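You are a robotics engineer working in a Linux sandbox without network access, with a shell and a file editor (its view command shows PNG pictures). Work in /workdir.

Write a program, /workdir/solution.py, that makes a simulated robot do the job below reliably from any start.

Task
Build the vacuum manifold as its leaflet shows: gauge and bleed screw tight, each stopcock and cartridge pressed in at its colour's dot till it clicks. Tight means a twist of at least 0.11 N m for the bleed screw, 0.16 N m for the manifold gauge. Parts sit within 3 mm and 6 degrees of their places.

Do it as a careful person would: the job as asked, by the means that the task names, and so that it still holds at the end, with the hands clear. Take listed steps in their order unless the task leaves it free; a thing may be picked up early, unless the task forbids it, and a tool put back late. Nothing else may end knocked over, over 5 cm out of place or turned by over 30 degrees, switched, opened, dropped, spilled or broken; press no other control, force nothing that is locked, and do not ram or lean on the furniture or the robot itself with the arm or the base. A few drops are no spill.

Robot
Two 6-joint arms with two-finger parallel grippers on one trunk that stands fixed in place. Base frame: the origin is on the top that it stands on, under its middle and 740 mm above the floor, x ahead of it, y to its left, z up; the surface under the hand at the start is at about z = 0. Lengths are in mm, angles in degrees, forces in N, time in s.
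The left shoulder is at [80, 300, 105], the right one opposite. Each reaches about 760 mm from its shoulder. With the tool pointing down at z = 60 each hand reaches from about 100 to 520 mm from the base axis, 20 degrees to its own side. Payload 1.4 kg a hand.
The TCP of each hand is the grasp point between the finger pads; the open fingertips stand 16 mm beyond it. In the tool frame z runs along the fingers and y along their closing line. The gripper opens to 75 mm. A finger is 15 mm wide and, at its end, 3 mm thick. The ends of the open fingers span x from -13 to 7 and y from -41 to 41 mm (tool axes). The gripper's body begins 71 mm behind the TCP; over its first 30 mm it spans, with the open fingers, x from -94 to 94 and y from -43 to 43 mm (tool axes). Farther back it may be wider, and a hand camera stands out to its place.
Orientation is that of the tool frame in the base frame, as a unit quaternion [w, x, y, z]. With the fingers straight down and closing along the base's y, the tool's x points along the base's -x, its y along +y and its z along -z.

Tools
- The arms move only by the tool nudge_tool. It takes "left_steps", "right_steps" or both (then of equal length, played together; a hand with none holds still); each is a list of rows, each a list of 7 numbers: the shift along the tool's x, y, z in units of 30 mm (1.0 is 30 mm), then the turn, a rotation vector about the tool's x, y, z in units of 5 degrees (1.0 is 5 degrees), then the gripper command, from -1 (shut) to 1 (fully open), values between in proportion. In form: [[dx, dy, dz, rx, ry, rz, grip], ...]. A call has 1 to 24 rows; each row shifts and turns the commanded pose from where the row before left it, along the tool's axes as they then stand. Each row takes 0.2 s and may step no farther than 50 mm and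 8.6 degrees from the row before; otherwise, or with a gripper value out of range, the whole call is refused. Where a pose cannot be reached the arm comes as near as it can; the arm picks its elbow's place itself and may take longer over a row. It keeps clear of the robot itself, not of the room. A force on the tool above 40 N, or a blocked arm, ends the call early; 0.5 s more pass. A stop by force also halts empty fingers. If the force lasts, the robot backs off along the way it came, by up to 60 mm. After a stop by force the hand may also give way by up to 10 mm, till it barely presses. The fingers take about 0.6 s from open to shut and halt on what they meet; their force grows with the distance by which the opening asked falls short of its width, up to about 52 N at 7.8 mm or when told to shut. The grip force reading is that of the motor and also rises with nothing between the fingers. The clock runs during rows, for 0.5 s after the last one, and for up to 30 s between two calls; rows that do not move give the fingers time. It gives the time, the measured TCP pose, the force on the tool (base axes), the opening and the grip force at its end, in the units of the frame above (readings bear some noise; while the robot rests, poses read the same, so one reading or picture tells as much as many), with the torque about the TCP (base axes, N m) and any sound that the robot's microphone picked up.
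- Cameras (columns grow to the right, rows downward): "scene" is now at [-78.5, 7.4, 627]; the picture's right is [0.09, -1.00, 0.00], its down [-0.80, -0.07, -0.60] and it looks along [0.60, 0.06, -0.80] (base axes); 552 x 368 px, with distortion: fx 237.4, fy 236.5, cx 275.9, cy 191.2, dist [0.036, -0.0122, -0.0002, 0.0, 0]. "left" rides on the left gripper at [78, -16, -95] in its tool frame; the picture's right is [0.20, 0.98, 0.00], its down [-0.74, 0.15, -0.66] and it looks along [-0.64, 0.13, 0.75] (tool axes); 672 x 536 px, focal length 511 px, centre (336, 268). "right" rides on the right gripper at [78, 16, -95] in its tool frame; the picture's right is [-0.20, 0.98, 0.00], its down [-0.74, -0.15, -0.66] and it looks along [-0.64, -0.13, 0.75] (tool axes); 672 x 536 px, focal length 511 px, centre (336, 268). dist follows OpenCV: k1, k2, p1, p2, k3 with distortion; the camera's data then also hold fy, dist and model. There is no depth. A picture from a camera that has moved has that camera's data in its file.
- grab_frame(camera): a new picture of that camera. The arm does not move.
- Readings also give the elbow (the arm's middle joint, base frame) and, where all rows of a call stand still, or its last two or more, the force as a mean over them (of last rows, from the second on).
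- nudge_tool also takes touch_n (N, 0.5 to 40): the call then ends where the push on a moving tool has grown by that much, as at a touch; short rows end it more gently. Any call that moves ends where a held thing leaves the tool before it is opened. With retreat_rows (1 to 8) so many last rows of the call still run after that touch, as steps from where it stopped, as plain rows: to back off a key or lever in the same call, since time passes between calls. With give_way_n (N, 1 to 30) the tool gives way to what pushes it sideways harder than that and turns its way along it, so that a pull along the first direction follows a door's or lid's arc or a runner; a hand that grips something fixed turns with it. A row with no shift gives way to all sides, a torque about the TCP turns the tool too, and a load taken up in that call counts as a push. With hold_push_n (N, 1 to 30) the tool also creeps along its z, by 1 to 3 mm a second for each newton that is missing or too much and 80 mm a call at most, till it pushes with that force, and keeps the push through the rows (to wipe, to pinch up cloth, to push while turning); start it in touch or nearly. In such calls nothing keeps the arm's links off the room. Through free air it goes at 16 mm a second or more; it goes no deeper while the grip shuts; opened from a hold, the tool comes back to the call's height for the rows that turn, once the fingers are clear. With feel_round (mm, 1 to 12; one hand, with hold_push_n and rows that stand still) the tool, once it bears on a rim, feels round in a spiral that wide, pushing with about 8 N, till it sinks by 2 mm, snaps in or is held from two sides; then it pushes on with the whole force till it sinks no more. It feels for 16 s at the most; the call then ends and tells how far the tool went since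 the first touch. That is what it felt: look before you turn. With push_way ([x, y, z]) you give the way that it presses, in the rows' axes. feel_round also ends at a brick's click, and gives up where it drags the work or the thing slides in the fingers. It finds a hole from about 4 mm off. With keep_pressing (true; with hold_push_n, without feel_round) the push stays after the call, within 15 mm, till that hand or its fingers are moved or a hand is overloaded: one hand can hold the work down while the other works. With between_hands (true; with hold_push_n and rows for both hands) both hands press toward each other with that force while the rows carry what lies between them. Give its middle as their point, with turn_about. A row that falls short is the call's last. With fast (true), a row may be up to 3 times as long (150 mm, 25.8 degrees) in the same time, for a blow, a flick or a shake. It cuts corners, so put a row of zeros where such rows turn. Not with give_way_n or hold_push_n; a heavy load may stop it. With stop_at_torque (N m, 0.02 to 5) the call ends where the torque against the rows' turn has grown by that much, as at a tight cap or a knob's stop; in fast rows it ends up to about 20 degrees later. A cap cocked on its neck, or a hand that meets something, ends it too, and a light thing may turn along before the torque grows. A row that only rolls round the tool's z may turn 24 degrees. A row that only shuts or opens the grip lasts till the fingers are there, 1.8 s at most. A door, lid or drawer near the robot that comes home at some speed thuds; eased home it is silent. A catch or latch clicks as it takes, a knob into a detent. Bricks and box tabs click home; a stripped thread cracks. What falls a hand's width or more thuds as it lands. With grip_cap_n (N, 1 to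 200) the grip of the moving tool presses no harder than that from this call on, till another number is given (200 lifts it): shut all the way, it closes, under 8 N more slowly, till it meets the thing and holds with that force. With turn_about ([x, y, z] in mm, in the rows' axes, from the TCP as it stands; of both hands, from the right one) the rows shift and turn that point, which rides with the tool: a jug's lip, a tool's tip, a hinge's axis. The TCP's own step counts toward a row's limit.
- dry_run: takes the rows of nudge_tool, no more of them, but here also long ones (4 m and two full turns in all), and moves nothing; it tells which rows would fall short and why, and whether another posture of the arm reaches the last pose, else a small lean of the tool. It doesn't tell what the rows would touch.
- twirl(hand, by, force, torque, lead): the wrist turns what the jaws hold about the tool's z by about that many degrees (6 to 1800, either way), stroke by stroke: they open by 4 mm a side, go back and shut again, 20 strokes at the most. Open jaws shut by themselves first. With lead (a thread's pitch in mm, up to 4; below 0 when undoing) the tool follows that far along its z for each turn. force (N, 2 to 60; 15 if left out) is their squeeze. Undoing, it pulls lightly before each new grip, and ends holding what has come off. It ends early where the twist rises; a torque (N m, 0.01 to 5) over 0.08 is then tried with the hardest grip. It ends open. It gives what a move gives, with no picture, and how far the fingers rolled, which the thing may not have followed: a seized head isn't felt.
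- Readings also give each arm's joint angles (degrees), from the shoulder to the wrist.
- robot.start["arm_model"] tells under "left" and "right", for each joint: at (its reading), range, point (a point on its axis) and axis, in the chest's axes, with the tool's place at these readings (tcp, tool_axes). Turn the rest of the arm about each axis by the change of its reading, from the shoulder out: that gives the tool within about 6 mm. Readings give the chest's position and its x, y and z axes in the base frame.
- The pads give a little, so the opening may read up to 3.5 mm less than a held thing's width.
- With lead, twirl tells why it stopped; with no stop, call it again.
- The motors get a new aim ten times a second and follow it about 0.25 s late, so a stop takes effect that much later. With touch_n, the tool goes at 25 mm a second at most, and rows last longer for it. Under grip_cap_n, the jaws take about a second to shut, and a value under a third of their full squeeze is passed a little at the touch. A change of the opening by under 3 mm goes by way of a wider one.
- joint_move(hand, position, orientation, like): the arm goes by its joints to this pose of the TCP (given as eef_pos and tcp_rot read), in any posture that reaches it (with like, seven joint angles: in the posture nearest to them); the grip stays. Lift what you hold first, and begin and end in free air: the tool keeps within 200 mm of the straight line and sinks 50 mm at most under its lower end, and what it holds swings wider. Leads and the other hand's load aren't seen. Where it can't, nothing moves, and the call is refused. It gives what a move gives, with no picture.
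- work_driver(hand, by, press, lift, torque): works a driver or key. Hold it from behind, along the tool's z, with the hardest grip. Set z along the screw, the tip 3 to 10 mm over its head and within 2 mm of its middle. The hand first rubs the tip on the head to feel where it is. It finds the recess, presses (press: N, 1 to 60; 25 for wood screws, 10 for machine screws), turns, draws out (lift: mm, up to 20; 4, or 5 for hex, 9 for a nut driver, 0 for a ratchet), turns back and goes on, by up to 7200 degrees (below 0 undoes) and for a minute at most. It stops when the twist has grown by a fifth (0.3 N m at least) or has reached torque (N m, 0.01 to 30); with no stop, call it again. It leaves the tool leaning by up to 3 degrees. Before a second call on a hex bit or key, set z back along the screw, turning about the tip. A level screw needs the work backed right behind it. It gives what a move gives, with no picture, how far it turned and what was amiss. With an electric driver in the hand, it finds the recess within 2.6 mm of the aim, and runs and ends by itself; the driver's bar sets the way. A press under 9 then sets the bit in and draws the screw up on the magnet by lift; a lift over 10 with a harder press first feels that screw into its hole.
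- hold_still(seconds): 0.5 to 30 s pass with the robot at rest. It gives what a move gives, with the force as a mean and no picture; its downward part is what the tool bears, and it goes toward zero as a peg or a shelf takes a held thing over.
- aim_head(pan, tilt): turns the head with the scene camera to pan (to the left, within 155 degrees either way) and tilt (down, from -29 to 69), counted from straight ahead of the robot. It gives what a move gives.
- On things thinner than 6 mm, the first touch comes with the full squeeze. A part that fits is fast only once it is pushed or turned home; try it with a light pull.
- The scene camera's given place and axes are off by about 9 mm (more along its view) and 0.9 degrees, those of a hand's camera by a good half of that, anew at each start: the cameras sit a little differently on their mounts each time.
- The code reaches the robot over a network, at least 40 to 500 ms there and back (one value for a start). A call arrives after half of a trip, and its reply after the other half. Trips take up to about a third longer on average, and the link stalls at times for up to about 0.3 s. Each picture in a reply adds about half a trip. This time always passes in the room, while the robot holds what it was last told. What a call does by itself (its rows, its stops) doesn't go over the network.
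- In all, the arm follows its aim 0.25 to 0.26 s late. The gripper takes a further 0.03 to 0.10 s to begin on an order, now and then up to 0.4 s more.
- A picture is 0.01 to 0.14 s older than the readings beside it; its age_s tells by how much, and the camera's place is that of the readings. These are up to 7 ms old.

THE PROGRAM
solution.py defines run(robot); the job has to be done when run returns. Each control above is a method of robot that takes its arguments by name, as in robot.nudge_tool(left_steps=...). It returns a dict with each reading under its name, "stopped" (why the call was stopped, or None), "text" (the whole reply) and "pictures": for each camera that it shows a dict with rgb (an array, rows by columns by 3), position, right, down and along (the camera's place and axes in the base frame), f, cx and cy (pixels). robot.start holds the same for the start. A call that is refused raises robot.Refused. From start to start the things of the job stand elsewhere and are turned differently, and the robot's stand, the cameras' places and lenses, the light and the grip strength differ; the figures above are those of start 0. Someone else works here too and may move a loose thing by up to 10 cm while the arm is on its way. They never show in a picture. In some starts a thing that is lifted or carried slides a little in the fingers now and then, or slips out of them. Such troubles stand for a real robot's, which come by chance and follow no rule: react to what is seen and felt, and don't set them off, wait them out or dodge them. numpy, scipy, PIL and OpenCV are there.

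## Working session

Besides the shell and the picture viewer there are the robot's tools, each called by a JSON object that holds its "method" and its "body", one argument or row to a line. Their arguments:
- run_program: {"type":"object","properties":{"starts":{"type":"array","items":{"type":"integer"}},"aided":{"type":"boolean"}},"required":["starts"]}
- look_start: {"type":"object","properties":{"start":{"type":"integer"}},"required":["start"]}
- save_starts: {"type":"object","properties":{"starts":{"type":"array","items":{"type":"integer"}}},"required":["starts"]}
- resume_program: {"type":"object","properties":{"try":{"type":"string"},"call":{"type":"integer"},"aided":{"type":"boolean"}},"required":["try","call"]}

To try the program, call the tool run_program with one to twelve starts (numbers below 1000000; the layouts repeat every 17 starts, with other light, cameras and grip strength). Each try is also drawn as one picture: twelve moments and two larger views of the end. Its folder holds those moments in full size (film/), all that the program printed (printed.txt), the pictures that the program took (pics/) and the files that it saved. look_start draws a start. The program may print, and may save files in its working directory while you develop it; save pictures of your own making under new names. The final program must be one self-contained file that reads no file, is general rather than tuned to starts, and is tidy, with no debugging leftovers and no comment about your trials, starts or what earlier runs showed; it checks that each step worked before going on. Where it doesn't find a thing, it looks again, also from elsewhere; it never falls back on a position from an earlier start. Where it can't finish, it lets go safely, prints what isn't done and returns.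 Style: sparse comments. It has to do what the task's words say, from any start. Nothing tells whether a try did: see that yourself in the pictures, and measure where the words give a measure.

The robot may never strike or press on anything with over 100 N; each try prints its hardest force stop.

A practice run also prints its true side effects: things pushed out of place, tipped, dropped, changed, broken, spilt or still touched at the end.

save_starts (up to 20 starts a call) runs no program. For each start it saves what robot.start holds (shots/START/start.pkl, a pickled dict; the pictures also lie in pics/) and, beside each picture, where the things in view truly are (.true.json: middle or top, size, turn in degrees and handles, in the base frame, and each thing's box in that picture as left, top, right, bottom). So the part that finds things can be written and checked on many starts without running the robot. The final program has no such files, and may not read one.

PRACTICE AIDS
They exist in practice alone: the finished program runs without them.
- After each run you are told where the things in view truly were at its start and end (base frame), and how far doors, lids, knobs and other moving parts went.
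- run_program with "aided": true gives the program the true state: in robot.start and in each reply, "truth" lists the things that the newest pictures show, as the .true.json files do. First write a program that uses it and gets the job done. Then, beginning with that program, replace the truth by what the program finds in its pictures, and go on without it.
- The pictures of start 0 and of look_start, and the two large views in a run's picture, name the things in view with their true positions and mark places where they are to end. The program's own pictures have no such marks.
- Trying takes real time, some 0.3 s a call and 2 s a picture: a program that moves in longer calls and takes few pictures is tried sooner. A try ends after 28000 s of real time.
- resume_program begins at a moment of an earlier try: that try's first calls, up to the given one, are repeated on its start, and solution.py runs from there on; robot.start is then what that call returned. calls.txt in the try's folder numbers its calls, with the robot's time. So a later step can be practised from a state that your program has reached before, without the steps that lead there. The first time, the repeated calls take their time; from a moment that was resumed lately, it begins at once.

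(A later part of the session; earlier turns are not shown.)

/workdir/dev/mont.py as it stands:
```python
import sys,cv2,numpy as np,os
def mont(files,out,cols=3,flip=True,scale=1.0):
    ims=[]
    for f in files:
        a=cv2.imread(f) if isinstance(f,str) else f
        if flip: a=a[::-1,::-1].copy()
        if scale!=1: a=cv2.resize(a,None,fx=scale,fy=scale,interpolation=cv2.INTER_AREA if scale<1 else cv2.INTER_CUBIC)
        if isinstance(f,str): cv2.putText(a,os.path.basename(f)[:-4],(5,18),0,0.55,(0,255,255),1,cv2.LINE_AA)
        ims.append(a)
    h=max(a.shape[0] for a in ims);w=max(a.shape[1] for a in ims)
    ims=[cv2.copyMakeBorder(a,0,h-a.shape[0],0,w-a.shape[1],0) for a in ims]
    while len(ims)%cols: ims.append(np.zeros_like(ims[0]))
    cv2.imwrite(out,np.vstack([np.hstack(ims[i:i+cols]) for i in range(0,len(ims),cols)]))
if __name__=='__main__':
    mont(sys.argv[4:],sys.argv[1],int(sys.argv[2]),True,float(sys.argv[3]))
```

```bash
cd /workdir; cat src/f_world.py src/g_hand.py
```

```text
# ---------------------------------------------------------------- what is known of the room

class Trouble(Exception):
    pass


class Dropped(Trouble):
    pass


class Body:
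    """A thing with an uncertain pose in the frame of its parent."""

    def __init__(self, world, kind, parent=None, local=None, spread=np.zeros(6)):
        self.world, self.kind, self.parent, self.local = world, kind, parent, local or Pose()
        self.name = kind
        world.join(self, np.diag(np.square(spread)))

    @property
    def shape(self):
        return SHAPES[self.kind]

    @property
    def pose(self):
        return self.parent.pose @ self.local if self.parent else self.local

    def sensitivity(self):
        """How the pose in the room depends on the errors of all estimates."""
        if not self.parent:
            return np.eye(len(self.world.cov))[self.slot]
        R = self.parent.pose.R
        H = shift_twist(R @ self.local.p) @ self.parent.sensitivity()
        H[:, self.slot] = turn_twist(R)
        return H

    def correct(self, d):
        self.local = self.local.moved(d)

    def put(self, parent, local, spread):
        """Forgets the old pose; the spread is given in the parent's axes."""
        self.parent, self.local = parent, local
        cov = self.world.cov
        cov[self.slot] = cov[:, self.slot] = 0
        self.loosen(spread)

    def loosen(self, spread, height=0.):
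        """Allows for a further motion about the point at this height on the thing's axis."""
        A = shift_twist(-height * self.local.R[:, 2])
        self.world.cov[self.slot, self.slot] += A @ np.diag(np.square(spread)) @ A.T

    def pass_to(self, parent):
        """Stays where it is, but goes with another parent from now on."""
        world, at = self.world, parent.pose if parent else Pose()
        F = np.eye(len(world.cov))
        F[self.slot] = turn_twist(at.R.T) @ world.relative(self, parent)
        world.cov = F @ world.cov @ F.T
        self.parent, self.local = parent, at.inv() @ self.pose

    def pinch(self, height, round_):
        """Takes in that the thing lies square between the pads of its parent, held at this height."""
        axis, across = self.local.R[:, 2], self.local.R[:, 1]
        H, miss = np.zeros((6, 6)), np.zeros(6)
        H[0], miss[0] = shift_twist(height * axis)[1] / .2, -(self.local @ (Z * height))[1] / .2
        for row, v in enumerate([axis] if round_ else [axis, np.cross(across, axis)], 1):
            H[row, 3:], miss[row] = np.cross(v, Y) / .4, -v[1] / DEG / .4
        self.world.update(np.eye(len(self.world.cov))[self.slot], H.T @ H, H.T @ miss)

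    def family(self):
        return [self] + [b for child in self.world.things if child.parent is self for b in child.family()]


class World:
    """One Kalman filter over the things, the cameras and the errors of the arms."""

    def __init__(self):
        self.cov = np.zeros((0, 0))
        self.members, self.things, self.arms = [], [], []
        self.rng = np.random.default_rng(0)

    def join(self, member, cov):
        member.slot = slice(len(self.cov), len(self.cov) + len(cov))
        self.cov = block_diag(self.cov, cov) if len(self.cov) else cov
        self.members.append(member)

    def add(self, kind, parent, local, spread):
        self.things.append(Body(self, kind, parent, local, spread))
        return self.things[-1]

    def relative(self, body, other):
        H = body.sensitivity()
        return H - shift_twist(body.pose.p - other.pose.p) @ other.sensitivity() if other else H

    def doubt(self, body, other):
        H = self.relative(body, other)
        return H @ self.cov @ H.T

    def update(self, H, info, pull):
        cross = self.cov @ H.T
        gain = cross @ np.linalg.inv(np.eye(6) + info @ H @ cross)
        self.cov = self.cov - gain @ info @ cross.T
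        self.cov = (self.cov + self.cov.T) / 2
        change = gain @ pull
        for member in self.members:
            member.correct(change[member.slot])

    def scene(self, without=()):
        pairs = [(b.shape, b.pose) for b in self.things + self.arms if b not in without]
        return pairs + [pair for arm in self.arms for pair in arm.limbs()]

    def fit(self, pic, group, slack=np.zeros(6)):
        """Fits the things of the group, as one with the first, to the picture."""
        pic.pose = pic.camera.pose
        floor = np.array([.2, .2, .2, .045, .045, .045]) * pic.grain
        cov = self.doubt(group[0], pic.camera) + np.diag(np.square(slack) + floor ** 2)
        return Fit(pic, [(b.shape, b.pose) for b in group], self.scene(group), cov, self.rng)

    def accept(self, pic, body, fit):
        floor = np.diag([.15, .15, .15, .05, .05, .05]) ** 2 * pic.grain ** 2
        soften = np.linalg.inv(np.eye(6) + fit.info @ floor)
        self.update(self.relative(body, pic.camera), soften @ fit.info, soften @ fit.pull)

    def see(self, pic, group):
        """Corrects the estimates from the picture if it shows the group where it is expected."""
        fit = self.fit(pic, group)
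        fit.good = fit.share > group[0].shape.need and fit.count >= 14 and fit.surprise < 45
        if fit.good:
            self.accept(pic, group[0], fit)
        return fit

    def seek(self, pic, body, middle, half, need=0.):
        """Looks for a thing anywhere in a box on the table; true if it was found."""
        group = body.family()
        members, others = [(b.shape, body.pose.inv() @ b.pose) for b in group], self.scene(group)
        pic.pose = pic.camera.pose
        step, yaws = 9., body.pose.yaw + np.arange(-75, 76, 30)
        if body.kind == 'chamber':
            pic, step = pic.thin_lines(), 4.5
        places = hunt(pic, members, others, middle, half, yaws, step)
        free = (at for at in places if self.clearance(raised(at, 8) @ body.shape.skin, group + self.arms, False).min() > -6)
        cov = np.diag([6, 6, 4, .6, .6, 4.]) ** 2
        fits = [Fit(pic, [(shape, at @ pose) for shape, pose in members], others, cov, self.rng)
                for at in itertools.islice(free, 8)]
        best = max(fits, key=lambda fit: fit.share * min(fit.count, 60), default=None)
        if best is None or best.share < max(need, body.shape.need) or best.count < 40:
            return False
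        body.put(None, best.origin, [60, 60, .05, .05, .05, 20])
        self.accept(pic, body, best)
        return True

    def clearance(self, pts, without=(), room=True):
        """Distance of each point from the nearest thing."""
        gap = np.minimum(pts[:, 2], ROOM.gap(pts) if room else np.inf)
        for body in self.things + self.arms:
            if body not in without:
                local = body.pose.inv() @ pts
                near = np.linalg.norm(local, axis=1) < np.linalg.norm(body.shape.skin, axis=1).max() + 40
                if near.any():
                    gap[near] = np.minimum(gap[near], body.shape.gap(local[near]))
        return gap


# ---------------------------------------------------------------- an arm

LAG = np.array([.3, .68, .5, .42, .45, .38])
STIFFNESS = np.array([80., 80, 80, 10, 10, 10]) * DEG
OPEN = 75.


class Arm:
    """Moves one arm and tells where its tool truly is.

    The errors are, six each: joint offsets, backlash, sag under weight, the stand, the tool, and a
    rest that fades as the arm moves.
    """
    REST = np.array([.45, .45, .45, .1, .1, .1])

    def __init__(self, robot, world, side):
        self.robot, self.world, self.side = robot, world, side
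        self.sign = s = 1 if side == 'left' else -1
        self.chain = Chain(robot.start, side)
        self.errors = np.array([[0, .35, .1, 0, 0, 0], [-.165, -.05, -.01, -.04, -.08, -.05], [0, .04, .03, .45, .55, 0],
                                [2, 0, -3, -.1, -1.05, 0], [.7, .43 * s - .12, -.9, -.16 * s, 0, 0], [0] * 6])
        root = np.diag(np.r_[.5, .5, .5, 2.8, 1.6, 2, [.05] * 6, .01, .02, .02, .15, .15, .05,
                             2, 2, 2, .2, .35, .01, .6, .6, .6, .3, .3, .3, self.REST])
        root[18, 3] = 4.1 * root[3, 3]
        world.join(self, root @ root.T)
        world.arms.append(self)
        self.camera = Body(world, 'camera', self, MOUNTS[side], [4.5, 4, 5, .5, .5, .5])
        self.q = np.array(robot.start[side + '_joint angles'])[JOINTS]
        self.sense = np.zeros(6)
        self.note(robot.start)
        self.aim, self.lag = self.q.copy(), np.zeros(6)
        self.opening, self.held, self.weight = OPEN, None, 0.

    @property
    def shape(self):
        return gripper_shape(self.side, round(self.width))

    @property
    def pose(self):
        return self.model(self.q)

    def limbs(self):
        frames = self.chain.links(self.q + self.errors[0])
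        joints = [f @ p for f, p in zip(frames, self.chain.points)]
        for a, b in ((joints[1], joints[2]), (joints[2], joints[3]), (joints[3], frames[-1] @ (self.chain.tool @ (-170 * Z)))):
            across = unit(np.cross(b - a, [.01, 1, .01]))
            yield limb_shape(round(norm(b - a), -1)), Pose(a, np.array([across, np.cross(unit(b - a), across), unit(b - a)]).T)

    def model(self, q):
        offset, backlash, sag, stand, tool, rest = self.errors
        hub = Pose(self.chain.points[0])
        flange = self.chain.forward(q + offset + backlash * self.sense + sag * self.chain.weight_torques(q))
        return (hub.moved(stand) @ hub.inv() @ flange @ Pose().moved(tool)).moved(rest)

    def sensitivity(self):
        pose, J = self.chain.jacobian(self.q + self.errors[0])
        H = np.zeros((6, len(self.world.cov)))
        H[:, self.slot] = np.hstack([J, J * self.sense, J * self.chain.weight_torques(self.q),
                                     shift_twist(pose.p - self.chain.points[0]), turn_twist(pose.R), np.eye(6)])
        return H

    def correct(self, d):
        self.errors = self.errors + d.reshape(6, 6)

    def note(self, reply):
        w, *xyz = reply[self.side + '_tcp_rot']
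        read = Pose(reply[self.side + '_eef_pos'], Rotation.from_quat([*xyz, w]).as_matrix())
        self.moved_to(self.chain.inverse(read, np.array(reply[self.side + '_joint angles'])[JOINTS])[0])
        self.width = reply[self.side + '_gripper_width']
        self.reply = reply

    def moved_to(self, q):
        step = q - self.q
        self.sense = np.clip(self.sense + step / .3, -1, 1)
        self.q = q
        keep = np.exp(-norm(step) / 12)
        rest, cov = slice(self.slot.stop - 6, self.slot.stop), self.world.cov
        self.errors[5] *= keep
        cov[rest] *= keep
        cov[:, rest] *= keep
        cov[rest, rest] += np.diag((1 - keep * keep) * self.REST ** 2)

    def picture(self):
        data = self.robot.grab_frame(camera=self.side)['pictures'][self.side]
        return Picture(data, self.camera)

    def solve(self, goal, seed=None, margin=1.5):
        """Joint angles that bring the true tool to the goal, or None."""
        if seed is None:
            way = goal.p - self.chain.points[0]
            seed = np.array([np.arctan2(way[1], way[0]) / DEG, 25, 75, 70, 90, 0])
        q, left = self.chain.inverse(goal, seed, margin - 6)
        if left < 25:
            q, left = self.chain.inverse(goal, np.clip(q, *self.chain.range.T), margin, self.model)
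        return q if left < .3 else None

    def reach(self, goal):
        q = self.solve(goal, self.q, 1.)
        if q is None:
            raise Trouble(f'the {self.side} arm cannot reach {goal.p.round()}')
        return q

    def strain(self, q, force, point=None, torque=(0, 0, 0)):
        """How far the joints must be aimed beyond q to press with a force (N) at a point."""
        pose, J = self.chain.jacobian(q + self.errors[0])
        lever = np.zeros(3) if point is None else point - self.model(q).p
        moment = np.cross(lever, force) / 1000 + torque
        return (J[:3].T @ force / DEG / 1000 + J[3:].T @ moment) / STIFFNESS

    def carrying(self, q):
        return self.strain(q, Z * self.weight) if self.weight else np.zeros(6)

    def send(self, rows, **options):
        """Plays rows of shift (mm), turn (degrees) and opening; false if a stop that was asked for ended them."""
        rows = [[float(v) for v in (*shift / 30, *turn / 5, 2 * opening / OPEN - 1)] for shift, turn, opening in rows]
        self.heard = ''
        for i in range(0, len(rows), 24):
            self.note(self.robot.nudge_tool(**{self.side + '_steps': rows[i:i + 24]}, **options))
            self.heard += ' '.join(line for line in self.reply['text'].splitlines() if line.startswith('heard'))
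            stopped = self.reply['stopped']
            if stopped:
                self.aim, self.lag = self.q.copy(), np.zeros(6)
            if self.held and self.width < self.opening + 1:
                raise Dropped(f'the {self.held.name} slipped out of the {self.side} hand')
            if stopped and options:
                return False
            if stopped:
                raise Trouble(f'the {self.side} arm was stopped: {stopped}')
        return True

    def command(self, aims):
        """Sends the motors through these joint aims."""
        rows, pose = [], self.chain.forward(self.aim)
        for q in np.clip(aims, *(self.chain.range + [.2, -.2]).T):
            step = pose.inv() @ self.chain.forward(q)
            count = int(max(norm(step.p) / 45, norm(rotvec(step.R)) / 8)) + 1
            for part in [self.chain.forward(self.aim + (q - self.aim) * (i + 1) / count) for i in range(count)]:
                step, pose = pose.inv() @ part, part
                rows.append((step.p, rotvec(step.R), self.opening))
            self.aim = q
        self.send(rows)

    def roll(self, angle, step=22., before=None, after=None, **options):
        """Turns the last joint alone to this angle, with an opening set before and after."""
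        turn, still = angle - self.aim[5], np.zeros(3)
        count = int(abs(turn) / step) + 1
        first = self.opening if before is None else before
        self.opening = first if after is None else after
        self.aim = np.r_[self.aim[:5], angle]
        return self.send([(still, still, first)] * 2 * (before is not None) + [(still, Z * turn / count, first)] * count
                         + [(still, still, first), (still, still, self.opening)] * (after is not None), **options)

    def follow(self, path):
        """Goes through the joint angles of the path, aiming ahead by what friction holds back."""
        aims, last = [], self.q
        for q in path:
            self.lag = np.where(np.abs(q - last) > .02, np.sign(q - last) * LAG, self.lag)
            aims.append(q + self.lag + self.carrying(q))
            last = q
        self.command(aims + aims[-1:])

    def paced(self, corners, speed):
        """Joint angles for each row along the corners, eased at both ends; speed is in mm a row."""
        corners = np.array(corners)
        poses = [self.chain.forward(q) for q in corners]
        legs = [max(norm(a.minus(b) * [1, 1, 1, 0, 0, 0]), 4.5 * norm(a.minus(b)[3:]), 5 * np.abs(qa - qb).max(), 1e-6)
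                for a, b, qa, qb in zip(poses, poses[1:], corners, corners[1:])]
        count = int(sum(legs) / speed) + (3 if sum(legs) > speed else 1)
        weights = np.minimum(np.minimum(np.arange(count) + 1, count - np.arange(count)), 3)
        along = np.cumsum(weights) / weights.sum() * sum(legs)
        return list(np.array([np.interp(along, np.r_[0, np.cumsum(legs)], column) for column in corners.T]).T)

    def line(self, goal, speed=12.):
        start = self.pose
        way = goal.minus(start)
        count = int(max(norm(way[:3]) / 15, norm(way[3:]) / 5)) + 1
        corners = [self.q] + [self.reach(start.moved(way * (i + 1) / count)) for i in range(count)]
        self.follow(self.paced(corners, speed))

    def settle(self, goal, point=None, within=.6, tries=4):
        """Works a point of the tool to its place against the friction; the wrist makes the last steps."""
        point = np.zeros(3) if point is None else point
        for attempt in range(tries + 1):
            pose = self.pose
            miss = goal @ point - pose @ point
            turn = goal.minus(pose)[3:]
            if norm(miss * [1, 1, .4]) < within and norm(turn) < 1 or attempt == tries:
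                return norm(miss[:2])
            J = shift_twist(pose.R @ point) @ self.chain.jacobian(self.q + self.errors[0])[1]
            scale = np.array([1, 1, .4, .7, .7, .7])
            A = J * scale[:, None]
            step = np.linalg.solve(A.T @ A + np.diag([1.5, 1.5, 1.5, .1, .1, .1]), A.T @ (np.r_[miss, turn] * scale))
            if norm(miss) > 3 or norm(turn) > 1.2:
                step = np.linalg.solve(J, np.r_[miss, turn])
            self.shift(step)

    def shift(self, step):
        moving, rest = np.abs(step) > .05, self.q + self.carrying(self.q)
        lag = np.sign(step) * np.maximum(LAG * .9, np.sign(step) * (self.aim - rest))
        aim = np.where(moving, rest + step + lag, self.aim)
        self.lag = np.where(moving, np.sign(step) * LAG, self.lag)
        self.command([aim, aim])

    def grip(self, opening):
        self.opening = float(np.clip(opening, 0, OPEN))
        self.command([self.aim] * 3)

    def rise(self, height):
        """Goes straight up by this much, or as far as it can."""
        for goal in (raised(self.pose, height * share) for share in (1, .7, .4)):
            if self.solve(goal, self.q, 1.) is not None:
                return self.line(goal, 10)

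    def gaps(self, path, without=(), width=None):
        """Clearance of the hand and its load at each of these joint angles."""
        skin = gripper_shape(self.side, round(width or self.width)).skin
        load = self.held.family() if self.held else []
        if load:
            skin = np.vstack([skin, self.held.local @ self.held.shape.skin])
        pts = np.array([self.model(q) @ skin for q in path])
        gaps = self.world.clearance(pts.reshape(-1, 3), [self, *load, *without]).reshape(len(path), -1).min(1)
        return np.minimum(gaps, [self.own_gap(q, skin) for q in path])

    def own_gap(self, q, skin):
        """Clearance of points of the tool from the arm's own foot and upper arm."""
        frames = self.chain.links(q)
        pts = frames[-1] @ (self.chain.tool @ skin)
        foot, shoulder, elbow = (f @ p for f, p in zip(frames, self.chain.points[:3]))
        gaps = []
        for a, b in ((foot * [1, 1, 0], shoulder), (shoulder, elbow)):
            along = np.clip((pts - a) @ (b - a) / norm(b - a) ** 2, 0, 1)
            gaps.append(np.linalg.norm(pts - a - along[:, None] * (b - a), axis=1).min())
        return min(gaps) - 58

    def route(self, goal, margin):
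        """Corners of a clear way to the goal in joint space."""
        ends = np.array([self.q, goal])
        end_gaps = np.minimum(self.gaps(ends), margin) - 1.5
        end_points = np.array([self.model(q).p for q in ends])
        rng, limits = self.world.rng, (self.chain.range + [2, -2]).T
        lift = np.array([0, -.6, .5, .1, 0, 0])
        ways = [[]] + [[q + lift * a for q, a in zip(ends, pair)] for pair in itertools.product((0, 5, 10, 16, 24), repeat=2)]
        ways.sort(key=lambda way: sum(norm(v - q) for v, q in zip(way, ends)))
        for size in np.linspace(4, 22, 120):
            ways.append([q + lift * size * rng.uniform(0, 1.5) + rng.normal(size=6) * size * .4 for q in ends])
        best = None
        for way in ways:
            corners = [self.q, *(np.clip(q, *limits) for q in way), goal]
            path = self.paced(corners, 14)
            points = np.array([self.chain.forward(q + self.errors[0]).p for q in path])
            away = np.linalg.norm(points[:, None] - end_points, axis=2)
            spare = (self.gaps(path) - np.minimum((end_gaps + .25 * np.maximum(away - 12, 0)).min(1), margin)).min()
            if spare >= 0:
                return corners
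            if best is None or spare > best[0]:
                best = spare, corners
        if best[0] < -.6 * margin:
            raise Trouble(f'no clear way for the {self.side} arm')
        return best[1]

    def travel(self, goal, margin=22., speed=30.):
        """Goes round everything to a pose or to joint angles."""
        q = self.solve(goal) if isinstance(goal, Pose) else goal
        if q is None:
            raise Trouble(f'the {self.side} arm cannot reach {goal.p.round()}')
        self.follow(self.paced(self.route(q, margin), speed))
        self.restate()

    def restate(self):
        """Gives the motors their aim outright, so that the errors of relative rows do not add up."""
        pose = self.chain.forward(self.aim)
        x, y, z, w = Rotation.from_matrix(pose.R).as_quat().tolist()
        try:
            self.note(self.robot.joint_move(hand=self.side, position=pose.p.tolist(), orientation=[w, x, y, z],
                                            like=np.insert(self.aim, 2, 0).tolist()))
        except self.robot.Refused:
            pass


class Head:
    """The scene camera."""

    def __init__(self, robot, world):
        self.robot, self.mount = robot, Body(world, 'head')
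        self.camera = Body(world, 'camera', self.mount, Pose(), [5, 5, 8, .6, .6, .6])

    def picture(self):
        data = self.robot.grab_frame(camera='scene')['pictures']['scene']
        self.mount.local = stated_pose(data)
        return Picture(data, self.camera, 9.)
```

```bash
cd /workdir; cat src/j_job.py
```

```text
# ---------------------------------------------------------------- the job

Hold = namedtuple('Hold', 'width height spare squeeze weight lift round pitches')
HOLDS = {'insert': Hold(32, 17.5, 18, 8, .5, 25, False, (0, 8, 16)),
         'vial': Hold(16.7, 41, 14, 4.5, 0, 28, True, (0, 8, 16, 24)),
         'chamber': Hold(58, 65, 17, 58, 3, 18, False, (20, 25, 30, 35, 40)),
         'lid': Hold(58, 18, 17, 58, 2.5, 25, False, (0, 8, 16, 24, 32)),
         'screw': Hold(22, 21.5, 16, 22, 0, 22, True, (0, 10, 20, 30, 36)),
         'gauge': Hold(42, 33, 16, 42, .5, 22, True, (0, 10, 20, 30, 36)),
         'stopcock': Hold(13, 39, 14, 13, 0, 32, True, (0, 10, 20, 28, 35, 42)),
         'cartridge': Hold(15.2, 50, 16, 15.2, 0, 34, True, (10, 20, 28, 35, 42))}
PAD = np.array([-3., 0, 8])
MAJOR = ('insert', 'base', 'lid', 'right tray', 'left tray', 'chamber')

# A part goes depth mm into its parent; a threaded one then ends at the height tight.
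Step = namedtuple('Step', 'part parent seat depth snaps tight', defaults=(False, None))
LEAFLET = [Step('insert', 'base', flat(POCKET, 0, 11), 7),
           *(Step(f'vial {i + 1}', 'insert', flat(-x, 0, 0), 18) for i, x in enumerate(WELLS)),
           Step('chamber', 'base', flat(0, 0, 11), 7),
           Step('lid', 'chamber', flat(0, 0, 67), 7),
           Step('screw', 'lid', flat(SCREW_PORT, 0, 13.3), 3.7, tight=7.5),
           Step('gauge', 'lid', flat(GAUGE_PORT, 0, 12.3), 4.7, tight=8),
           *(Step(f'{colour} stopcock', 'lid', flat(x, 0, -4), 21, True) for colour, x in PORTS.items()),
           *(Step(f'{colour} cartridge', f'{colour} stopcock', flat(0, 0, 38.2), 8.4, True) for colour in PORTS)]


def sort_of(body):
    return body.kind.split()[-1]


def grasps(sort, pitch):
    """Poses of the tool in the frame of the part, each with its heading and what speaks against it."""
    hold = HOLDS[sort]
    if sort == 'stopcock':
        ways = [(side + off, hold.height + 6.5 * (abs(off) > 8), 0, 5 * (abs(off) > 8) + abs(off) / 6)
                for side in (90, 270) for off in (0, 8, -8, 20, -20, 35, -35, 50, -50)]
    elif hold.round:
        ways = [(heading, hold.height, 0, 0) for heading in range(0, 360, 15)]
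    else:
        ways = [(heading, hold.height, along, along / 4) for heading in (0, 180) for along in (0, 25, 45)]
    for heading, height, along, cost in ways:
        R = hand_axes(heading, pitch)
        yield Pose([-along * np.cos(heading * DEG), 0, height] - R @ PAD, R), heading, cost + pitch / 3


class Job:
    def __init__(self, robot):
        self.robot, self.world = robot, World()
        self.left, self.right = (Arm(robot, self.world, side) for side in ('left', 'right'))
        self.head = Head(robot, self.world)
        self.named = {}

    def other(self, arm):
        return self.right if arm is self.left else self.left

    # ------------------------------------------------------------ looking

    def stock(self, kind):
        body = self.named[kind] = self.world.add(kind, None, flat(0, 0, 0, -90), np.zeros(6))
        for i, (part, at) in enumerate(STOCK.get(kind, ())):
            play = .6 if part == 'vial' else .3
            thing = self.world.add(part, body, Pose(at), [play, play, .1, .5, .5, 2 if 'stopcock' in part else .01])
            thing.name = f'vial {i + 1}' if part == 'vial' else part
            self.named[thing.name] = thing
        return body

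    def survey(self):
        """Finds the large things with the scene camera, then learns the errors of both arms on them."""
        pic = self.head.picture()
        for kind in MAJOR:
            body = self.stock(kind)
            y = {'left tray': 230, 'right tray': -230}.get(kind, 0)
            for pan in (0, 12, -12, None):
                if self.world.seek(pic, body, (335, y), (245, 210)):
                    break
                if pan is None:
                    raise Trouble(f'the {kind} is nowhere to be seen')
                self.robot.aim_head(pan=pan + y / 12, tilt=48)
                pic = self.head.picture()
        for arm in self.world.arms:
            self.world.see(arm.picture(), [arm])
        for arm in (self.right, self.left):
            tray = arm.side + ' tray'
            for kind, turn in ((tray, 0), ('lid', 20), ('base', -25), ('insert', 30), (tray, -50)):
                q = self.view(arm, self.named[kind].pose.p + Z * 20, turn * arm.sign)
                if q is not None:
                    arm.travel(q, 35)
                    self.glance(arm)
            self.park(arm)

    def check_table(self):
        """Finds again whatever has been moved on the table."""
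        pic = self.head.picture()
        for body in self.world.things:
            if body.parent is None and body.kind in MAJOR:
                fit = self.world.fit(pic.thin_lines() if body.kind == 'chamber' else pic, body.family())
                was = body.pose
                if fit.edges.n > 40 and fit.share < body.shape.need:
                    if self.world.seek(pic, body, was.p, (130, 130), fit.share + .15):
                        print(f'the {body.name} has been moved by {norm(body.pose.p - was.p):.0f} mm')

    def glance(self, arm, *focus):
        """Takes a picture and corrects all that it shows; gives the things that were seen."""
        pic, world = arm.picture(), self.world
        groups = []
        for body in world.things:
            covered = body.kind == 'insert' and self.named['chamber'].parent is self.named['base']
            if body.kind in MAJOR and body is not arm.held and not covered:
                group = [body]
                for member in group:
                    group += [b for b in world.things if b.parent is member and b.kind not in MAJOR and b not in focus]
                count = Edges(pic, [(b.shape, b.pose) for b in group], world.scene(group)).n
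                if count > (12 if body in focus else 50):
                    groups.append((count, group))
        groups = [group for _, group in sorted(groups, key=lambda g: -g[0])]
        groups += [[body] for body in focus if all(body is not group[0] for group in groups)]
        return [group[0] for group in groups if world.see(pic, group).good]

    def view(self, arm, point, turn=0., distance=215.):
        """Joint angles from which the hand camera sees the point."""
        way = point - arm.chain.points[0]
        heading = np.arctan2(way[1], way[0]) / DEG + turn
        for pitch, back, swing in itertools.product((5, 15, 25, -8), (0, 25, 50), (0, -25, 25)):
            R = hand_axes(heading + swing, pitch)
            goal = Pose(point - R @ (arm.camera.local.p + unit([-.5, .1 * arm.sign, .86]) * (distance + back)), R)
            q = arm.solve(goal)
            if q is not None and arm.gaps([q])[0] > 35:
                return q

    def watch(self, arm, point):
        """Brings the free hand's camera to where it sees the point from its own side."""
        best = (np.inf, None)
        for heading, pitch, distance in itertools.product((15, 30, 45, 60, 80), (0, 15, 30, 45), (230, 280)):
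            R = hand_axes(-heading * arm.sign, pitch)
            goal = Pose(point - R @ (arm.camera.local.p + unit([-.52, .1 * arm.sign, .85]) * distance), R)
            cost = heading + distance / 3
            q = arm.solve(goal) if cost < best[0] else None
            if q is not None and arm.gaps([q])[0] > 30:
                best = cost, q
        if best[1] is not None:
            arm.travel(best[1])
        return best[1] is not None

    def park(self, arm):
        if arm.pose.p[1] * arm.sign < 310 or arm.pose.p[2] < 150:
            arm.travel(Pose([290, 345 * arm.sign, 180], hand_axes(10 * arm.sign, 12)))

    # ------------------------------------------------------------ taking and placing

    def stance(self, arm, part, tool, lift):
        """What speaks against working with the tool at this pose and above it."""
        q = arm.solve(tool, margin=3)
        high = None if q is None else arm.solve(raised(tool, lift), q, 2.5)
        if high is None:
            return np.inf
        hold = HOLDS[sort_of(part)]
        skin = gripper_shape(arm.side, round(min(hold.width + hold.spare, OPEN))).skin
        own = min(arm.own_gap(q, skin), arm.own_gap(high, skin))
        skin = np.vstack([raised(tool, h) @ skin[skin[:, 2] < (20 if h else 0)] for h in (0, 12, 30)])
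        gap = min(own / 2, self.world.clearance(skin, [*self.world.arms, part]).min())
        return (np.inf if gap < 1 else 60 / min(gap, 14)) + abs(q[5]) / 20 + abs(q[4] - 90) / 10

    def plan(self, part, seat, depth):
        """The arm, its grasp and the part's turn in its seat, for which all is within reach and clear."""
        sort, best = sort_of(part), (np.inf,)
        hold = HOLDS[sort]
        free = hold.round and sort != 'stopcock'
        for arm, pitch in itertools.product(sorted(self.world.arms, key=lambda a: -a.sign * part.pose.p[1]), hold.pitches):
            across = 30 * (part.pose.p[1] * arm.sign < -120)
            if across + pitch / 3 + 8 > best[0]:
                continue
            tools, headings, costs = zip(*grasps(sort, pitch))
            picks = np.add(costs, across) + [self.stance(arm, part, part.pose @ tool, hold.lift + 12) for tool in tools]
            puts = np.array([self.stance(arm, part, seat @ tool, depth + 22) if (picks.min() if free else cost) < best[0] else np.inf
                             for tool, cost in zip(tools, picks)])
            i, j = (picks.argmin(), puts.argmin()) if free else ((picks + puts).argmin(),) * 2
            if picks[i] + puts[j] < best[0]:
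                best = picks[i] + puts[j], arm, tools[i], headings[j] - headings[i], pitch, headings[i]
        if best[0] == np.inf:
            raise Trouble(f'no grasp for the {part.name}')
        note('plan', best[1].side, 'cost %.0f' % best[0], best[3:])
        return best[1:4]

    def pick(self, arm, part, grasp):
        hold = HOLDS[sort_of(part)]
        self.park(self.other(arm))
        arm.opening = min(hold.width + hold.spare, OPEN)
        arm.travel(raised(part.pose @ grasp, hold.lift + 10))
        if part not in self.glance(arm, part):
            raise Trouble(f'the {part.name} is not where it was')
        arm.line(raised(part.pose @ grasp, 18))
        arm.settle(raised(part.pose @ grasp, 18), PAD, 1.2, 2)
        if not {part, part.parent} & {*self.glance(arm, part)}:
            raise Trouble(f'the {part.name} is not where it was')
        arm.line(part.pose @ grasp, 8)
        arm.settle(part.pose @ grasp, PAD, 1.)
        note('before grip', (arm.pose.inv() @ part.pose).inv().minus(grasp))
        arm.grip(hold.width - hold.squeeze)
        if not max(arm.opening + 1, hold.width - 4) < arm.width < hold.width + 5:
            arm.grip(hold.width + hold.spare)
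            raise Trouble(f'the fingers missed the {part.name}')
        part.pass_to(arm)
        part.loosen([.4, 1.5, .3, 2, 1, .01 if hold.round else 2], hold.height)
        part.pinch(hold.height, hold.round)
        arm.held, arm.weight = part, hold.weight
        arm.line(raised(arm.pose, hold.lift), 8)
        self.check_hold(arm)
        note('in hand', part.local.inv().minus(grasp), arm.width)

    def check_hold(self, arm):
        """Measures the held part anew; it may have slid between the pads. Gives the things seen."""
        part = arm.held
        height = (part.local.inv() @ PAD)[2]
        for slide in (.25, 4., 12.):
            part.loosen([slide, .05, slide, .05, slide, .05], height)
            seen = self.glance(arm, part)
            if part in seen:
                return seen
        raise Trouble(f'the {part.name} cannot be made out in the hand')

    def carry(self, arm, parent, seat, depth, second_look):
        part, other = arm.held, self.other(arm)
        arm.travel(self.above(arm, parent, seat, depth + 20))
        if not {parent, parent.parent} & {*self.check_hold(arm)}:
            raise Trouble(f'the {parent.name} is not where it was')
        arm.line(self.above(arm, parent, seat, depth + 5))
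        if second_look:
            point = part.pose @ [0, 0, 10] if HOLDS[sort_of(part)].round else parent.pose.p * [1, 1, 0] + [0, 70 * other.sign, 45]
            if self.watch(other, point):
                self.glance(other, part)
        self.check_hold(arm)
        arm.settle(self.above(arm, parent, seat, depth + 3), part.local.p, .5)
        note('hover', (parent.pose.inv() @ part.pose).minus(seat))

    @staticmethod
    def above(arm, parent, seat, height):
        """The tool's pose with the held part this far above its seat."""
        return raised(parent.pose @ seat, height) @ arm.held.local.inv()

    @staticmethod
    def height(part, parent, seat):
        ends = np.outer([1, -1], X) * part.shape.skin[:, 0].max() * (not HOLDS[sort_of(part)].round)
        return ((parent.pose.inv() @ part.pose) @ ends)[:, 2].max() - seat.p[2]

    def lower(self, arm, parent, seat, step):
        part, depth = arm.held, step.depth

        def height():
            return self.height(part, parent, seat)

        def push(forces, twists=itertools.repeat(0.)):
            q = arm.reach(self.above(arm, parent, seat, np.clip(height() - .5, 0, depth)))
            arm.command([q + arm.carrying(q) + arm.strain(q, np.array(f), part.pose.p, Z * t) for f, t in zip(forces, twists)])

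        def tell(what):
            note(what, (parent.pose.inv() @ part.pose).minus(seat), arm.reply[arm.side + '_ft_force'], arm.heard)
        arm.line(self.above(arm, parent, seat, max(depth - 4.5, -1)), 3)
        tell('down')
        angles = np.arange(14) * np.pi / 4
        for size in (1.5, 2.5, 3.5, 4.5, None):
            if height() < depth - min(2.6, .5 * depth):
                break
            if size is None:
                raise Trouble(f'the {part.name} does not go in')
            push([(size * np.cos(a), size * np.sin(a), -3.5) for a in angles[:12]] + [-3.5 * Z] * 2,
                 .04 * size * np.sin(1.5 * angles) * (angles < 9) * (part.kind in MAJOR))
            tell('stir %g' % size)
        heard = arm.heard
        if height() > 3:
            arm.line(self.above(arm, parent, seat, 0), 4)
            heard += arm.heard
        for force in (13, 19, 26) if step.snaps else (4,):
            if 'snap' not in heard:
                push([-Z * force * share for share in (.4, .7, .9, 1, 1)])
                heard += arm.heard
                tell('pressed %g' % force)
        if step.snaps and 'snap' not in heard or not step.snaps and height() > 2.6:
            raise Trouble(f'the {part.name} does not go home')

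    def release(self, arm, parent, seat):
        part = arm.held
        hold = HOLDS[sort_of(part)]
        arm.command([(arm.aim + arm.q) / 2, arm.q])
        arm.held, arm.weight, arm.lag = None, 0., np.zeros(6)
        arm.grip(hold.width + hold.spare)
        part.put(parent, seat, [.6, .6, 2, 1, 1, 3 if sort_of(part) == 'stopcock' else .3])
        arm.rise(30)

    def verify(self, arm, part, seat):
        seen = part in self.glance(arm, part)
        note('left at', part.local.minus(seat), seen)
        if not seen or abs(self.height(part, part.parent, seat)) > 2.6:
            raise Trouble(f'the {part.name} does not sit in its place')

    def install(self, step, attempt):
        part, parent = self.named[step.part], self.named[step.parent]
        arm = part.parent
        if arm not in self.world.arms:
            arm, grasp, self.turn = self.plan(part, parent.pose @ step.seat, step.depth)
            self.pick(arm, part, grasp)
        seat = step.seat @ flat(0, 0, 0, self.turn)
        self.carry(arm, parent, seat, step.depth, attempt > 0 or part.kind in ('chamber', 'lid'))
        self.lower(arm, parent, seat, step)
        self.release(arm, parent, seat)
        self.verify(arm, part, seat)

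    # ------------------------------------------------------------ turning

    def wrench(self, arm, part, roll):
        """The tool upright round the knob, with the last joint at about this angle."""
        way = part.pose.p - arm.chain.points[0]
        axis = part.parent.pose @ [*part.local.p[:2], 21 if part.kind == 'screw' else 35]
        return Pose(axis + Z * 16, hand_axes(np.arctan2(way[1], way[0]) / DEG - roll))

    def tighten(self, step):
        part, hold = self.named[step.part], HOLDS[step.part]
        costs = [sum(self.stance(arm, part, self.wrench(arm, part, roll), 5) for roll in (-100, -50, 0, 50, 100))
                 + norm(part.pose.p - arm.chain.points[0]) / 4 for arm in self.world.arms]
        if min(costs) == np.inf:
            raise Trouble(f'no way to turn the {part.name}')
        arm, wide = self.world.arms[np.argmin(costs)], hold.width + 12
        self.park(self.other(arm))
        arm.opening = wide + 6
        tool = self.wrench(arm, part, 0)
        hover = raised(tool, 32) @ Pose(R=rot([0, 12, 0]))
        arm.travel(hover)
        if part not in self.glance(arm, part):
            raise Trouble(f'the {part.name} is not where it was')
        arm.line(self.wrench(arm, part, 0), 6)
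        self.glance(arm, part)
        arm.settle(self.wrench(arm, part, 0), 8 * Z, .6)
        for stroke in range(16):
            arm.roll(-110, before=wide, after=hold.width - 3)
            gripped = arm.width, arm.reply[arm.side + '_gripper_force']
            free = arm.roll(110, stop_at_torque=.12)
            note('stroke', gripped, arm.q[5], arm.reply[arm.side + '_wrist_torque'], arm.pose.minus(self.wrench(arm, part, arm.q[5])))
            if not free:
                break
        arm.roll(0, before=wide)
        arm.settle(self.wrench(arm, part, 0), 8 * Z, .8, 2)
        arm.grip(0)
        for _ in range(4):
            free = arm.roll(arm.aim[5] + 16, .8, stop_at_torque=.33)
            note('twist', arm.q[5], arm.aim[5], arm.reply[arm.side + '_wrist_torque'], arm.heard)
            if not free:
                break
        for _ in range(3):
            was = arm.q[5]
            arm.roll(was + 3.4, 1.2)
            note('hold', arm.q[5] - was, arm.reply[arm.side + '_wrist_torque'], arm.heard)
        arm.roll(arm.q[5])
        arm.grip(wide + 6)
        part.put(part.parent, Pose([*step.seat.p[:2], step.tight]), [.4, .4, 2.5, .5, .5, .01])
        arm.line(hover)
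        self.verify(arm, part, Pose([*step.seat.p[:2], step.tight]))

    # ------------------------------------------------------------ the whole

    def recover(self):
        for arm in self.world.arms:
            if arm.gaps([arm.q])[0] < 25:
                arm.rise(35)
            if not arm.held:
                self.park(arm)

    def do(self, step):
        placed = False
        for attempt in range(4):
            try:
                self.check_table()
                if not placed:
                    self.install(step, attempt)
                    placed = True
                if step.tight:
                    self.tighten(step)
                return
            except Dropped:
                raise
            except Trouble as trouble:
                print(f'{trouble}; trying again')
                self.recover()
        raise Trouble(f'the {step.part} could not be fitted')
```

```bash
cd /workdir; cat dev/harness.py dev/build.py dev/d.py dev/cmp.py dev/lib.py dev/ed.py; ls runs; ls runs/010_start2 | head -30; ls start0 start0/pics
```

```text
import pickle, time, sys, io, traceback, re
np.set_printoptions(precision=1,suppress=True,linewidth=200)
NOTES=open('notes.txt','w')
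_print=print
def note(*a):
    _print('  [%d]'%DBG['rob'].n,*['%.1f'%v if isinstance(v,float) else v for v in a],file=NOTES,flush=True)
def print(*a):
    note(*a); _print('[%d]'%DBG['rob'].n,*a)
class Rob:
    def __init__(s,robot): s.r=robot; s.start=robot.start; s.Refused=robot.Refused; s.n=0; s.log=[]; s.truth={}
    def __getattr__(s,name):
        def call(**k):
            try: r=getattr(s.r,name)(**k)
            except s.Refused as e:
                note('REFUSED',name,str(e)[:200]); raise
            s.n+=1
            for t in r.get('truth') or []: s.truth[t['name']]=t
            s.log.append((s.n,name,k,{a:b for a,b in r.items() if a not in('pictures',)}))
            for l in r['text'].split('\n'):
                if name!='grab_frame' and not re.match(r'(t:|left_|right_|chest|head pan|truth|(left|right) joints allow)',l): note('<%s> %s'%(name,l[:260]))
            return r
        return call
class Pk(pickle.Pickler):
    def persistent_id(s,o): return 'robot' if isinstance(o,Rob) else None
def unpickle(f,rob):
    class U(pickle.Unpickler):
        def persistent_load(s,i): return rob
        def find_class(s,m,n): return globals()[n] if n in globals() and not m.startswith(('numpy','builtins')) else super().find_class(m,n)
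    return U(f).load()
def dump(o,f):
    import types
    m=sys.modules.setdefault(Job.__module__,types.ModuleType(Job.__module__))
    for k,v in list(globals().items()):
        if isinstance(v,type): setattr(m,k,v)
    Pk(f).dump(o)
DBG=dict(pic=None,fits=[],n=0,rob=None)
def flush():
    pic=DBG['pic']
    if pic is None: return
    k=2; a=cv2.resize(pic.rgb.astype(np.uint8)[:,:,::-1],None,fx=k,fy=k,interpolation=cv2.INTER_CUBIC)
    txt=[]
    for g,f in DBG['fits']:
        e=f.edges; ok=getattr(f,'seen',None)
        if ok is None or len(ok)!=e.n: ok=np.zeros(e.n,bool)
        for uv,o in zip(e.uv,ok): cv2.circle(a,tuple(((uv+.5)*k*4-2).astype(int)),6 if pic.grain==1 else 3,((0,255,0) if getattr(f,'good',1) else (255,255,0)) if o else (0,0,255),-1,cv2.LINE_AA,2)
        txt.append('%s %.2f n%d s%.0f%s'%(g,f.share,f.count,f.surprise,'' if getattr(f,'good',1) else ' BAD'))
        FITS.append((DBG['n'],pic.grain,g,f.share,f.count,e.n,f.surprise,getattr(f,'good',None)))
    if pic.rgb.shape[1]>600: a=a[::-1,::-1].copy()
    for i,t in enumerate(['call %d'%DBG['n']]+txt): cv2.putText(a,t,(8,30+30*i),0,.9,(0,255,255),2,cv2.LINE_AA)
    cv2.imwrite('d%04d.jpg'%DBG['n'],a,[1,70])
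    bad=[t for t in txt if 'BAD' in t]
    if bad: note('pic',DBG['n'],'; '.join(bad))
    DBG['pic']=None
_fit=World.fit
def fit_(s,pic,group,*a,**k):
    if DBG['pic'] is None or DBG['n']!=DBG['rob'].n:
        flush(); DBG.update(pic=pic,fits=[],n=DBG['rob'].n)
        if SAVE:
            with open('w%04d.pkl'%DBG['n'],'wb') as f: dump((s,{**vars(pic),'rgb':cv2.imencode('.jpg',pic.rgb.astype(np.uint8),[1,97,cv2.IMWRITE_JPEG_SAMPLING_FACTOR,cv2.IMWRITE_JPEG_SAMPLING_FACTOR_444])[1],'blurs':{}}),f)
    f=_fit(s,pic,group,*a,**k); DBG['fits'].append((getattr(group[0],'name','fingers'),f)); return f
World.fit=fit_
_glance=Job.glance
def glance_(s,*a,**k):
    r=_glance(s,*a,**k); flush(); return r
Job.glance=glance_
_note=Arm.note
def note_(s,reply):
    _note(s,reply)
    if hasattr(s,'aim'): AIMS.append((DBG['rob'].n,s.side,s.aim.copy(),s.q.copy(),np.r_[reply[s.side+'_ft_force'],reply[s.side+'_wrist_torque']],s.held and s.held.name,s.pose.p,s.pose.R,s.held and s.held.pose.p,s.held and s.held.pose.R))
Arm.note=note_; AIMS=[]; FITS=[]
def checkpoint(job,name):
    with open('ck_%s.pkl'%name.replace(' ','_'),'wb') as f: dump((job,name,DBG['rob'].n),f)
    _print('==',name,'call',DBG['rob'].n,'%.0fs'%(time.time()-T0),'cpu %.0f'%time.process_time(),file=NOTES,flush=True)
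T0=time.time()
def run(robot):
    rob=DBG['rob']=Rob(robot); skip=None; job=None
    try:
        if RESUME:
            job,skip,rob.n=unpickle(open(RESUME,'rb'),rob); skip=FROM or skip
        else:
            job=Job(rob); job.survey()
        for step in LEAFLET:
            if skip and step.part!=skip: continue
            skip=None
            checkpoint(job,step.part)
            if step.part==UNTIL: break
            job.do(step)
        else:
            for arm in job.world.arms: job.park(arm)
            print('all done')
    except Exception as e:
        note(traceback.format_exc()[-900:]); print('ENDED',repr(e))
        if job:
            for side in('scene','left','right'): rob.grab_frame(camera=side)
            checkpoint(job,'end')
    flush(); pickle.dump((rob.log,AIMS,FITS),open('log.pkl','wb'))
import sys,glob,os
o=dict(RESUME=None,FROM=None,UNTIL=None,SAVE=1,X=None)
o.update(a.split('=') for a in sys.argv[1:])
s=''.join(open(f).read() for f in sorted(glob.glob('/workdir/src/*.py')))
if o['RESUME']:
    r,c=o['RESUME'].split(':'); o['RESUME']=glob.glob(f'/workdir/runs/{r}/ck_{c}.pkl')[0]
    for l in open(os.path.dirname(o['RESUME'])+'/notes.txt'):
        if l.startswith('== '+c.replace('_',' ')): print(l)
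s+='\n\n'+''.join(f'{k}={(int(v) if str(v).isdigit() else v)!r}\n' for k,v in o.items() if k!='X')+open('/workdir/dev/harness.py').read()
if o['X']: s+='\n'+open('/workdir/dev/'+o['X']).read()
open('/workdir/solution.py','w').write(s); compile(s,'s','exec')
import sys,glob; sys.path.insert(0,'/workdir/dev')
from mont import *
ims=[]; r=None
for a in sys.argv[1:]:
    if '_' in a: r=glob.glob(f'/workdir/runs/{a}')[0]; continue
    fs=sorted(glob.glob(r+'/d*.jpg')); ims.append(cv2.imread(min(fs,key=lambda f:abs(int(f[-8:-4])-int(a)))))
n=len(ims)
mont(ims,'/workdir/v/a.png',min(n,3) if n!=4 else 2,False,{1:.9,2:.65,4:.6}.get(n,.42))
import sys; sys.path.insert(0,'/workdir/dev')
from lib import *
TN={'insert':'vial insert','base':'manifold base','chamber':'manifold chamber','lid':'manifold lid','screw':'bleed screw','gauge':'manifold gauge','left tray':'vial stand','right tray':'cartridge stand'}
HALF={'insert':9,'base':9,'chamber':37,'lid':8.5,'screw':12.5,'gauge':20.5,'vial':27.5,'stopcock':23.5,'cartridge':35.5,'tray':11}
def loadlog(run): return pickle.load(open(glob.glob(f'/workdir/runs/{run}*/log.pkl')[0],'rb'))
def tr(r,name,near):
    c=[t for t in r.get('truth') or [] if t['name']==('amber vial' if name.startswith('vial') else TN.get(name,name))]
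    return min(c,key=lambda t:norm(t['centre']-near)) if c else None
if __name__=='__main__':
    log,aims,fits=loadlog(sys.argv[1]); L={n:r for n,_,_,r in log}
    for a in aims:
        if a[5] and int(sys.argv[2])<=a[0]<=int(sys.argv[3]):
            p=Pose(a[8],a[9]); c=p@(Z*HALF[a[5].split()[-1] if not a[5].startswith('vial') else 'vial']); t=tr(L[a[0]],a[5],c)
            if t: print(a[0],a[5],'est',c.round(1),'%.1f %.1f'%(p.yaw,p.tilt),'true',t['centre'],t['yaw'],t['tilt'],'d',(c-t['centre']).round(1))
import glob,pickle,sys,time,json
sys.path.insert(0,'/workdir/dev')
from mont import mont
for _f in sorted(glob.glob('/workdir/src/*.py')): exec(compile(open(_f).read(),_f,'exec'))
np.set_printoptions(precision=2,suppress=True,linewidth=200)
def loadw(run,n):
    r=glob.glob(f'/workdir/runs/{run}*')[0]
    class U(pickle.Unpickler):
        def persistent_load(s,i): return None
        def find_class(s,m,k): return globals()[k] if k in globals() and not m.startswith(('numpy','builtins')) else super().find_class(m,k)
    w,d=U(open(f'{r}/w{int(n):04d}.pkl','rb')).load()
    pic=Picture.__new__(Picture); pic.__dict__.update(d); pic.rgb=cv2.imdecode(d['rgb'],1).astype(np.float32)
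    return w,pic
def named(w,n): return [b for b in w.things if b.name==n][0]
def side_view(pic,pose,half=22,z0=-6,z1=50,k=9):
    """rectify onto the plane through the axis facing the camera"""
    e=unit((pose.inv()@pic.pose.p)*[1,1,0]); t=np.cross(Z,e)
    xs,zs=np.meshgrid(np.arange(-half,half,1/k),np.arange(z1,z0,-1/k))
    a=lookup(pic.rgb,pic.project(pose@(xs[...,None]*t+zs[...,None]*Z)))
    a=(255*(a/255)**.7).astype(np.uint8)[:,:,::-1].copy()
    for z in range(-5,z1,5):
        y=int((z1-z)*k); cv2.line(a,(0,y),(14,y),(0,255,0),1); cv2.putText(a,str(z),(16,y+4),0,.4,(0,255,255))
    for x in range(-20,21,5): cv2.line(a,(int((x+half)*k),a.shape[0]-10),(int((x+half)*k),a.shape[0]),(0,255,0),1)
    return a
def note(*a): print('   ',*a)
def sub(f,a,b,n=1):
    p='/workdir/src/'+f if '/' not in f else '/workdir/'+f
    s=open(p).read(); assert s.count(a)>=1,(f,a[:60]); assert n!=1 or s.count(a)==1,('many',f,a[:60]); open(p,'w').write(s.replace(a,b))
def cut(f,a,b,new):
    p='/workdir/src/'+f if '/' not in f else '/workdir/'+f
    s=open(p).read(); i=s.index(a); j=s.index(b,i+1) if b else len(s); open(p,'w').write(s[:i]+new+s[j:])
003_start0
004_start0
005_start0
005_start10
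005_start3
005_start7
006_start0
007_start0
008_start0
009_start0
010_start1
010_start2
010_start3
010_start4
calls.txt
ck_chamber.pkl
ck_end.pkl
ck_insert.pkl
ck_vial_1.pkl
ck_vial_2.pkl
ck_vial_3.pkl
ck_vial_4.pkl
d0002.jpg
d0003.jpg
d0006.jpg
d0009.jpg
d0012.jpg
d0015.jpg
d0019.jpg
d0024.jpg
d0027.jpg
d0030.jpg
d0033.jpg
d0036.jpg
d0039.jpg
d0041.jpg
d0046.jpg
d0049.jpg
d0051.jpg
d0065.jpg
d0066.jpg
d0069.jpg
d0071.jpg
d0075.jpg
start0:
pics

start0/pics:
000_left.json
000_left.png
000_right.json
000_right.png
000_scene.json
000_scene.png
```

View /workdir/start0/pics/000_scene.png

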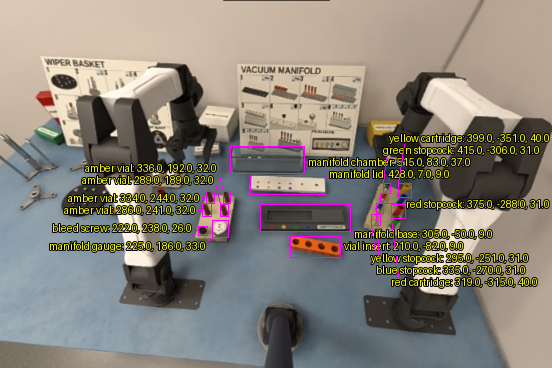

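```bash
cd /workdir; cat runs/010_start3/notes.txt | cut -c1-220 | tail -70; python dev/d.py 010_start3 141 172 191 10
```

```text
  [150] before grip [ 0.7  0.5 -1.1 -0.1 -0.1 -0. ]
  [153] in hand [-0.1  0.4 -1.   0.2 -0.8 -0.1] 16.7
  [161] hover [-0.4  0.  20.9  0.2  0.2 -0.1]
  [162] down [ 0.6  0.6 14.5  0.1 -0.1  0.1] [-0.2, -0.5, -0.1] 
  [164] pressed 4 [-0.1  0.2 -0.3  0.1 -0.   0.1] [-0.9, -0.2, 3.3] 
  [168] left at [-1.8 -0.8  5.   0.8 -1.3  0. ] True
  [168] the vial 1 does not sit in its place; trying again
  [172] the lid has been moved by 155 mm
  [172] plan left cost 9 (-60, 0, 90)
  [179] before grip [ 0.2 -0.8 -0.2  0.   0.2 -0.2]
  [182] in hand [-0.3 -0.2  0.1 -2.  -0.3 -0.3] 16.8
  [187] <nudge_tool> the right forearm leant on something, up to 31 N
  [187] <nudge_tool> stops so far: 1
  [187] <nudge_tool> stopped in row 14 (right hand): the arm was blocked (forearm on something outside); the commanded pose is now the measured one
  [187] the right arm was stopped: stopped in row 14 (right hand): the arm was blocked (forearm on something outside); the commanded pose is now the measured one; trying again
  [188] <nudge_tool> the right forearm leant on something, up to 14 N
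  [188] <nudge_tool> stops so far: 1
  [189] <nudge_tool> the right forearm leant on something, up to 41 N
  [189] <nudge_tool> hardest press of base, trunk or arm so far: 40 N
  [189] <nudge_tool> stops so far: 1
  [190] <joint_move> hardest press of base, trunk or arm so far: 40 N
  [190] <joint_move> stops so far: 1
  [191] the left tray has been moved by 88 mm
  [192] <nudge_tool> hardest press of base, trunk or arm so far: 40 N
  [192] <nudge_tool> stops so far: 1
  [193] <joint_move> hardest press of base, trunk or arm so far: 40 N
  [193] <joint_move> stops so far: 1
  [195] <nudge_tool> hardest press of base, trunk or arm so far: 40 N
  [195] <nudge_tool> stops so far: 1
  [196] <nudge_tool> the right forearm leant on something, up to 44 N
  [196] <nudge_tool> hardest press of base, trunk or arm so far: 40 N
  [196] <nudge_tool> stops so far: 2
  [196] <nudge_tool> stopped in row 12 (right hand): the arm was blocked (forearm on something outside); the commanded pose is now the measured one
  [196] the right arm was stopped: stopped in row 12 (right hand): the arm was blocked (forearm on something outside); the commanded pose is now the measured one; trying again
  [197] <nudge_tool> hardest press of base, trunk or arm so far: 40 N
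  [197] <nudge_tool> stops so far: 2
  [198] <nudge_tool> the right forearm leant on something, up to 41 N
  [198] <nudge_tool> hardest press of base, trunk or arm so far: 40 N
  [198] <nudge_tool> stops so far: 2
  [199] <joint_move> hardest press of base, trunk or arm so far: 40 N
  [199] <joint_move> stops so far: 2
  [201] <nudge_tool> hardest press of base, trunk or arm so far: 40 N
  [201] <nudge_tool> stops so far: 2
  [202] <joint_move> hardest press of base, trunk or arm so far: 40 N
  [202] <joint_move> stops so far: 2
  [204] <nudge_tool> hardest press of base, trunk or arm so far: 40 N
  [204] <nudge_tool> stops so far: 2
  [205] <nudge_tool> the right forearm leant on something, up to 37 N
  [205] <nudge_tool> hardest press of base, trunk or arm so far: 40 N
  [205] <nudge_tool> stops so far: 3
  [205] <nudge_tool> stopped in row 13 (right hand): the arm was blocked (forearm on something outside); the commanded pose is now the measured one
  [205] the right arm was stopped: stopped in row 13 (right hand): the arm was blocked (forearm on something outside); the commanded pose is now the measured one; trying again
  [206] <nudge_tool> the right forearm leant on something, up to 7 N
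  [206] <nudge_tool> hardest press of base, trunk or arm so far: 40 N
  [206] <nudge_tool> stops so far: 3
  [207] <nudge_tool> the right forearm leant on something, up to 39 N
  [207] <nudge_tool> hardest press of base, trunk or arm so far: 40 N
  [207] <nudge_tool> stops so far: 3
  [208] <joint_move> hardest press of base, trunk or arm so far: 40 N
  [208] <joint_move> stops so far: 3
  [208] Traceback (most recent call last):
  File "solution.py", line 1649, in run
    job.do(step)
    ~~~~~~^^^^^^
  File "solution.py", line 1556, in do
    raise Trouble(f'the {step.part} could not be fitted')
<run_path>.Trouble: the vial 1 could not be fitted

  [208] ENDED Trouble('the vial 1 could not be fitted')
== end call 211 1166s cpu 253
```

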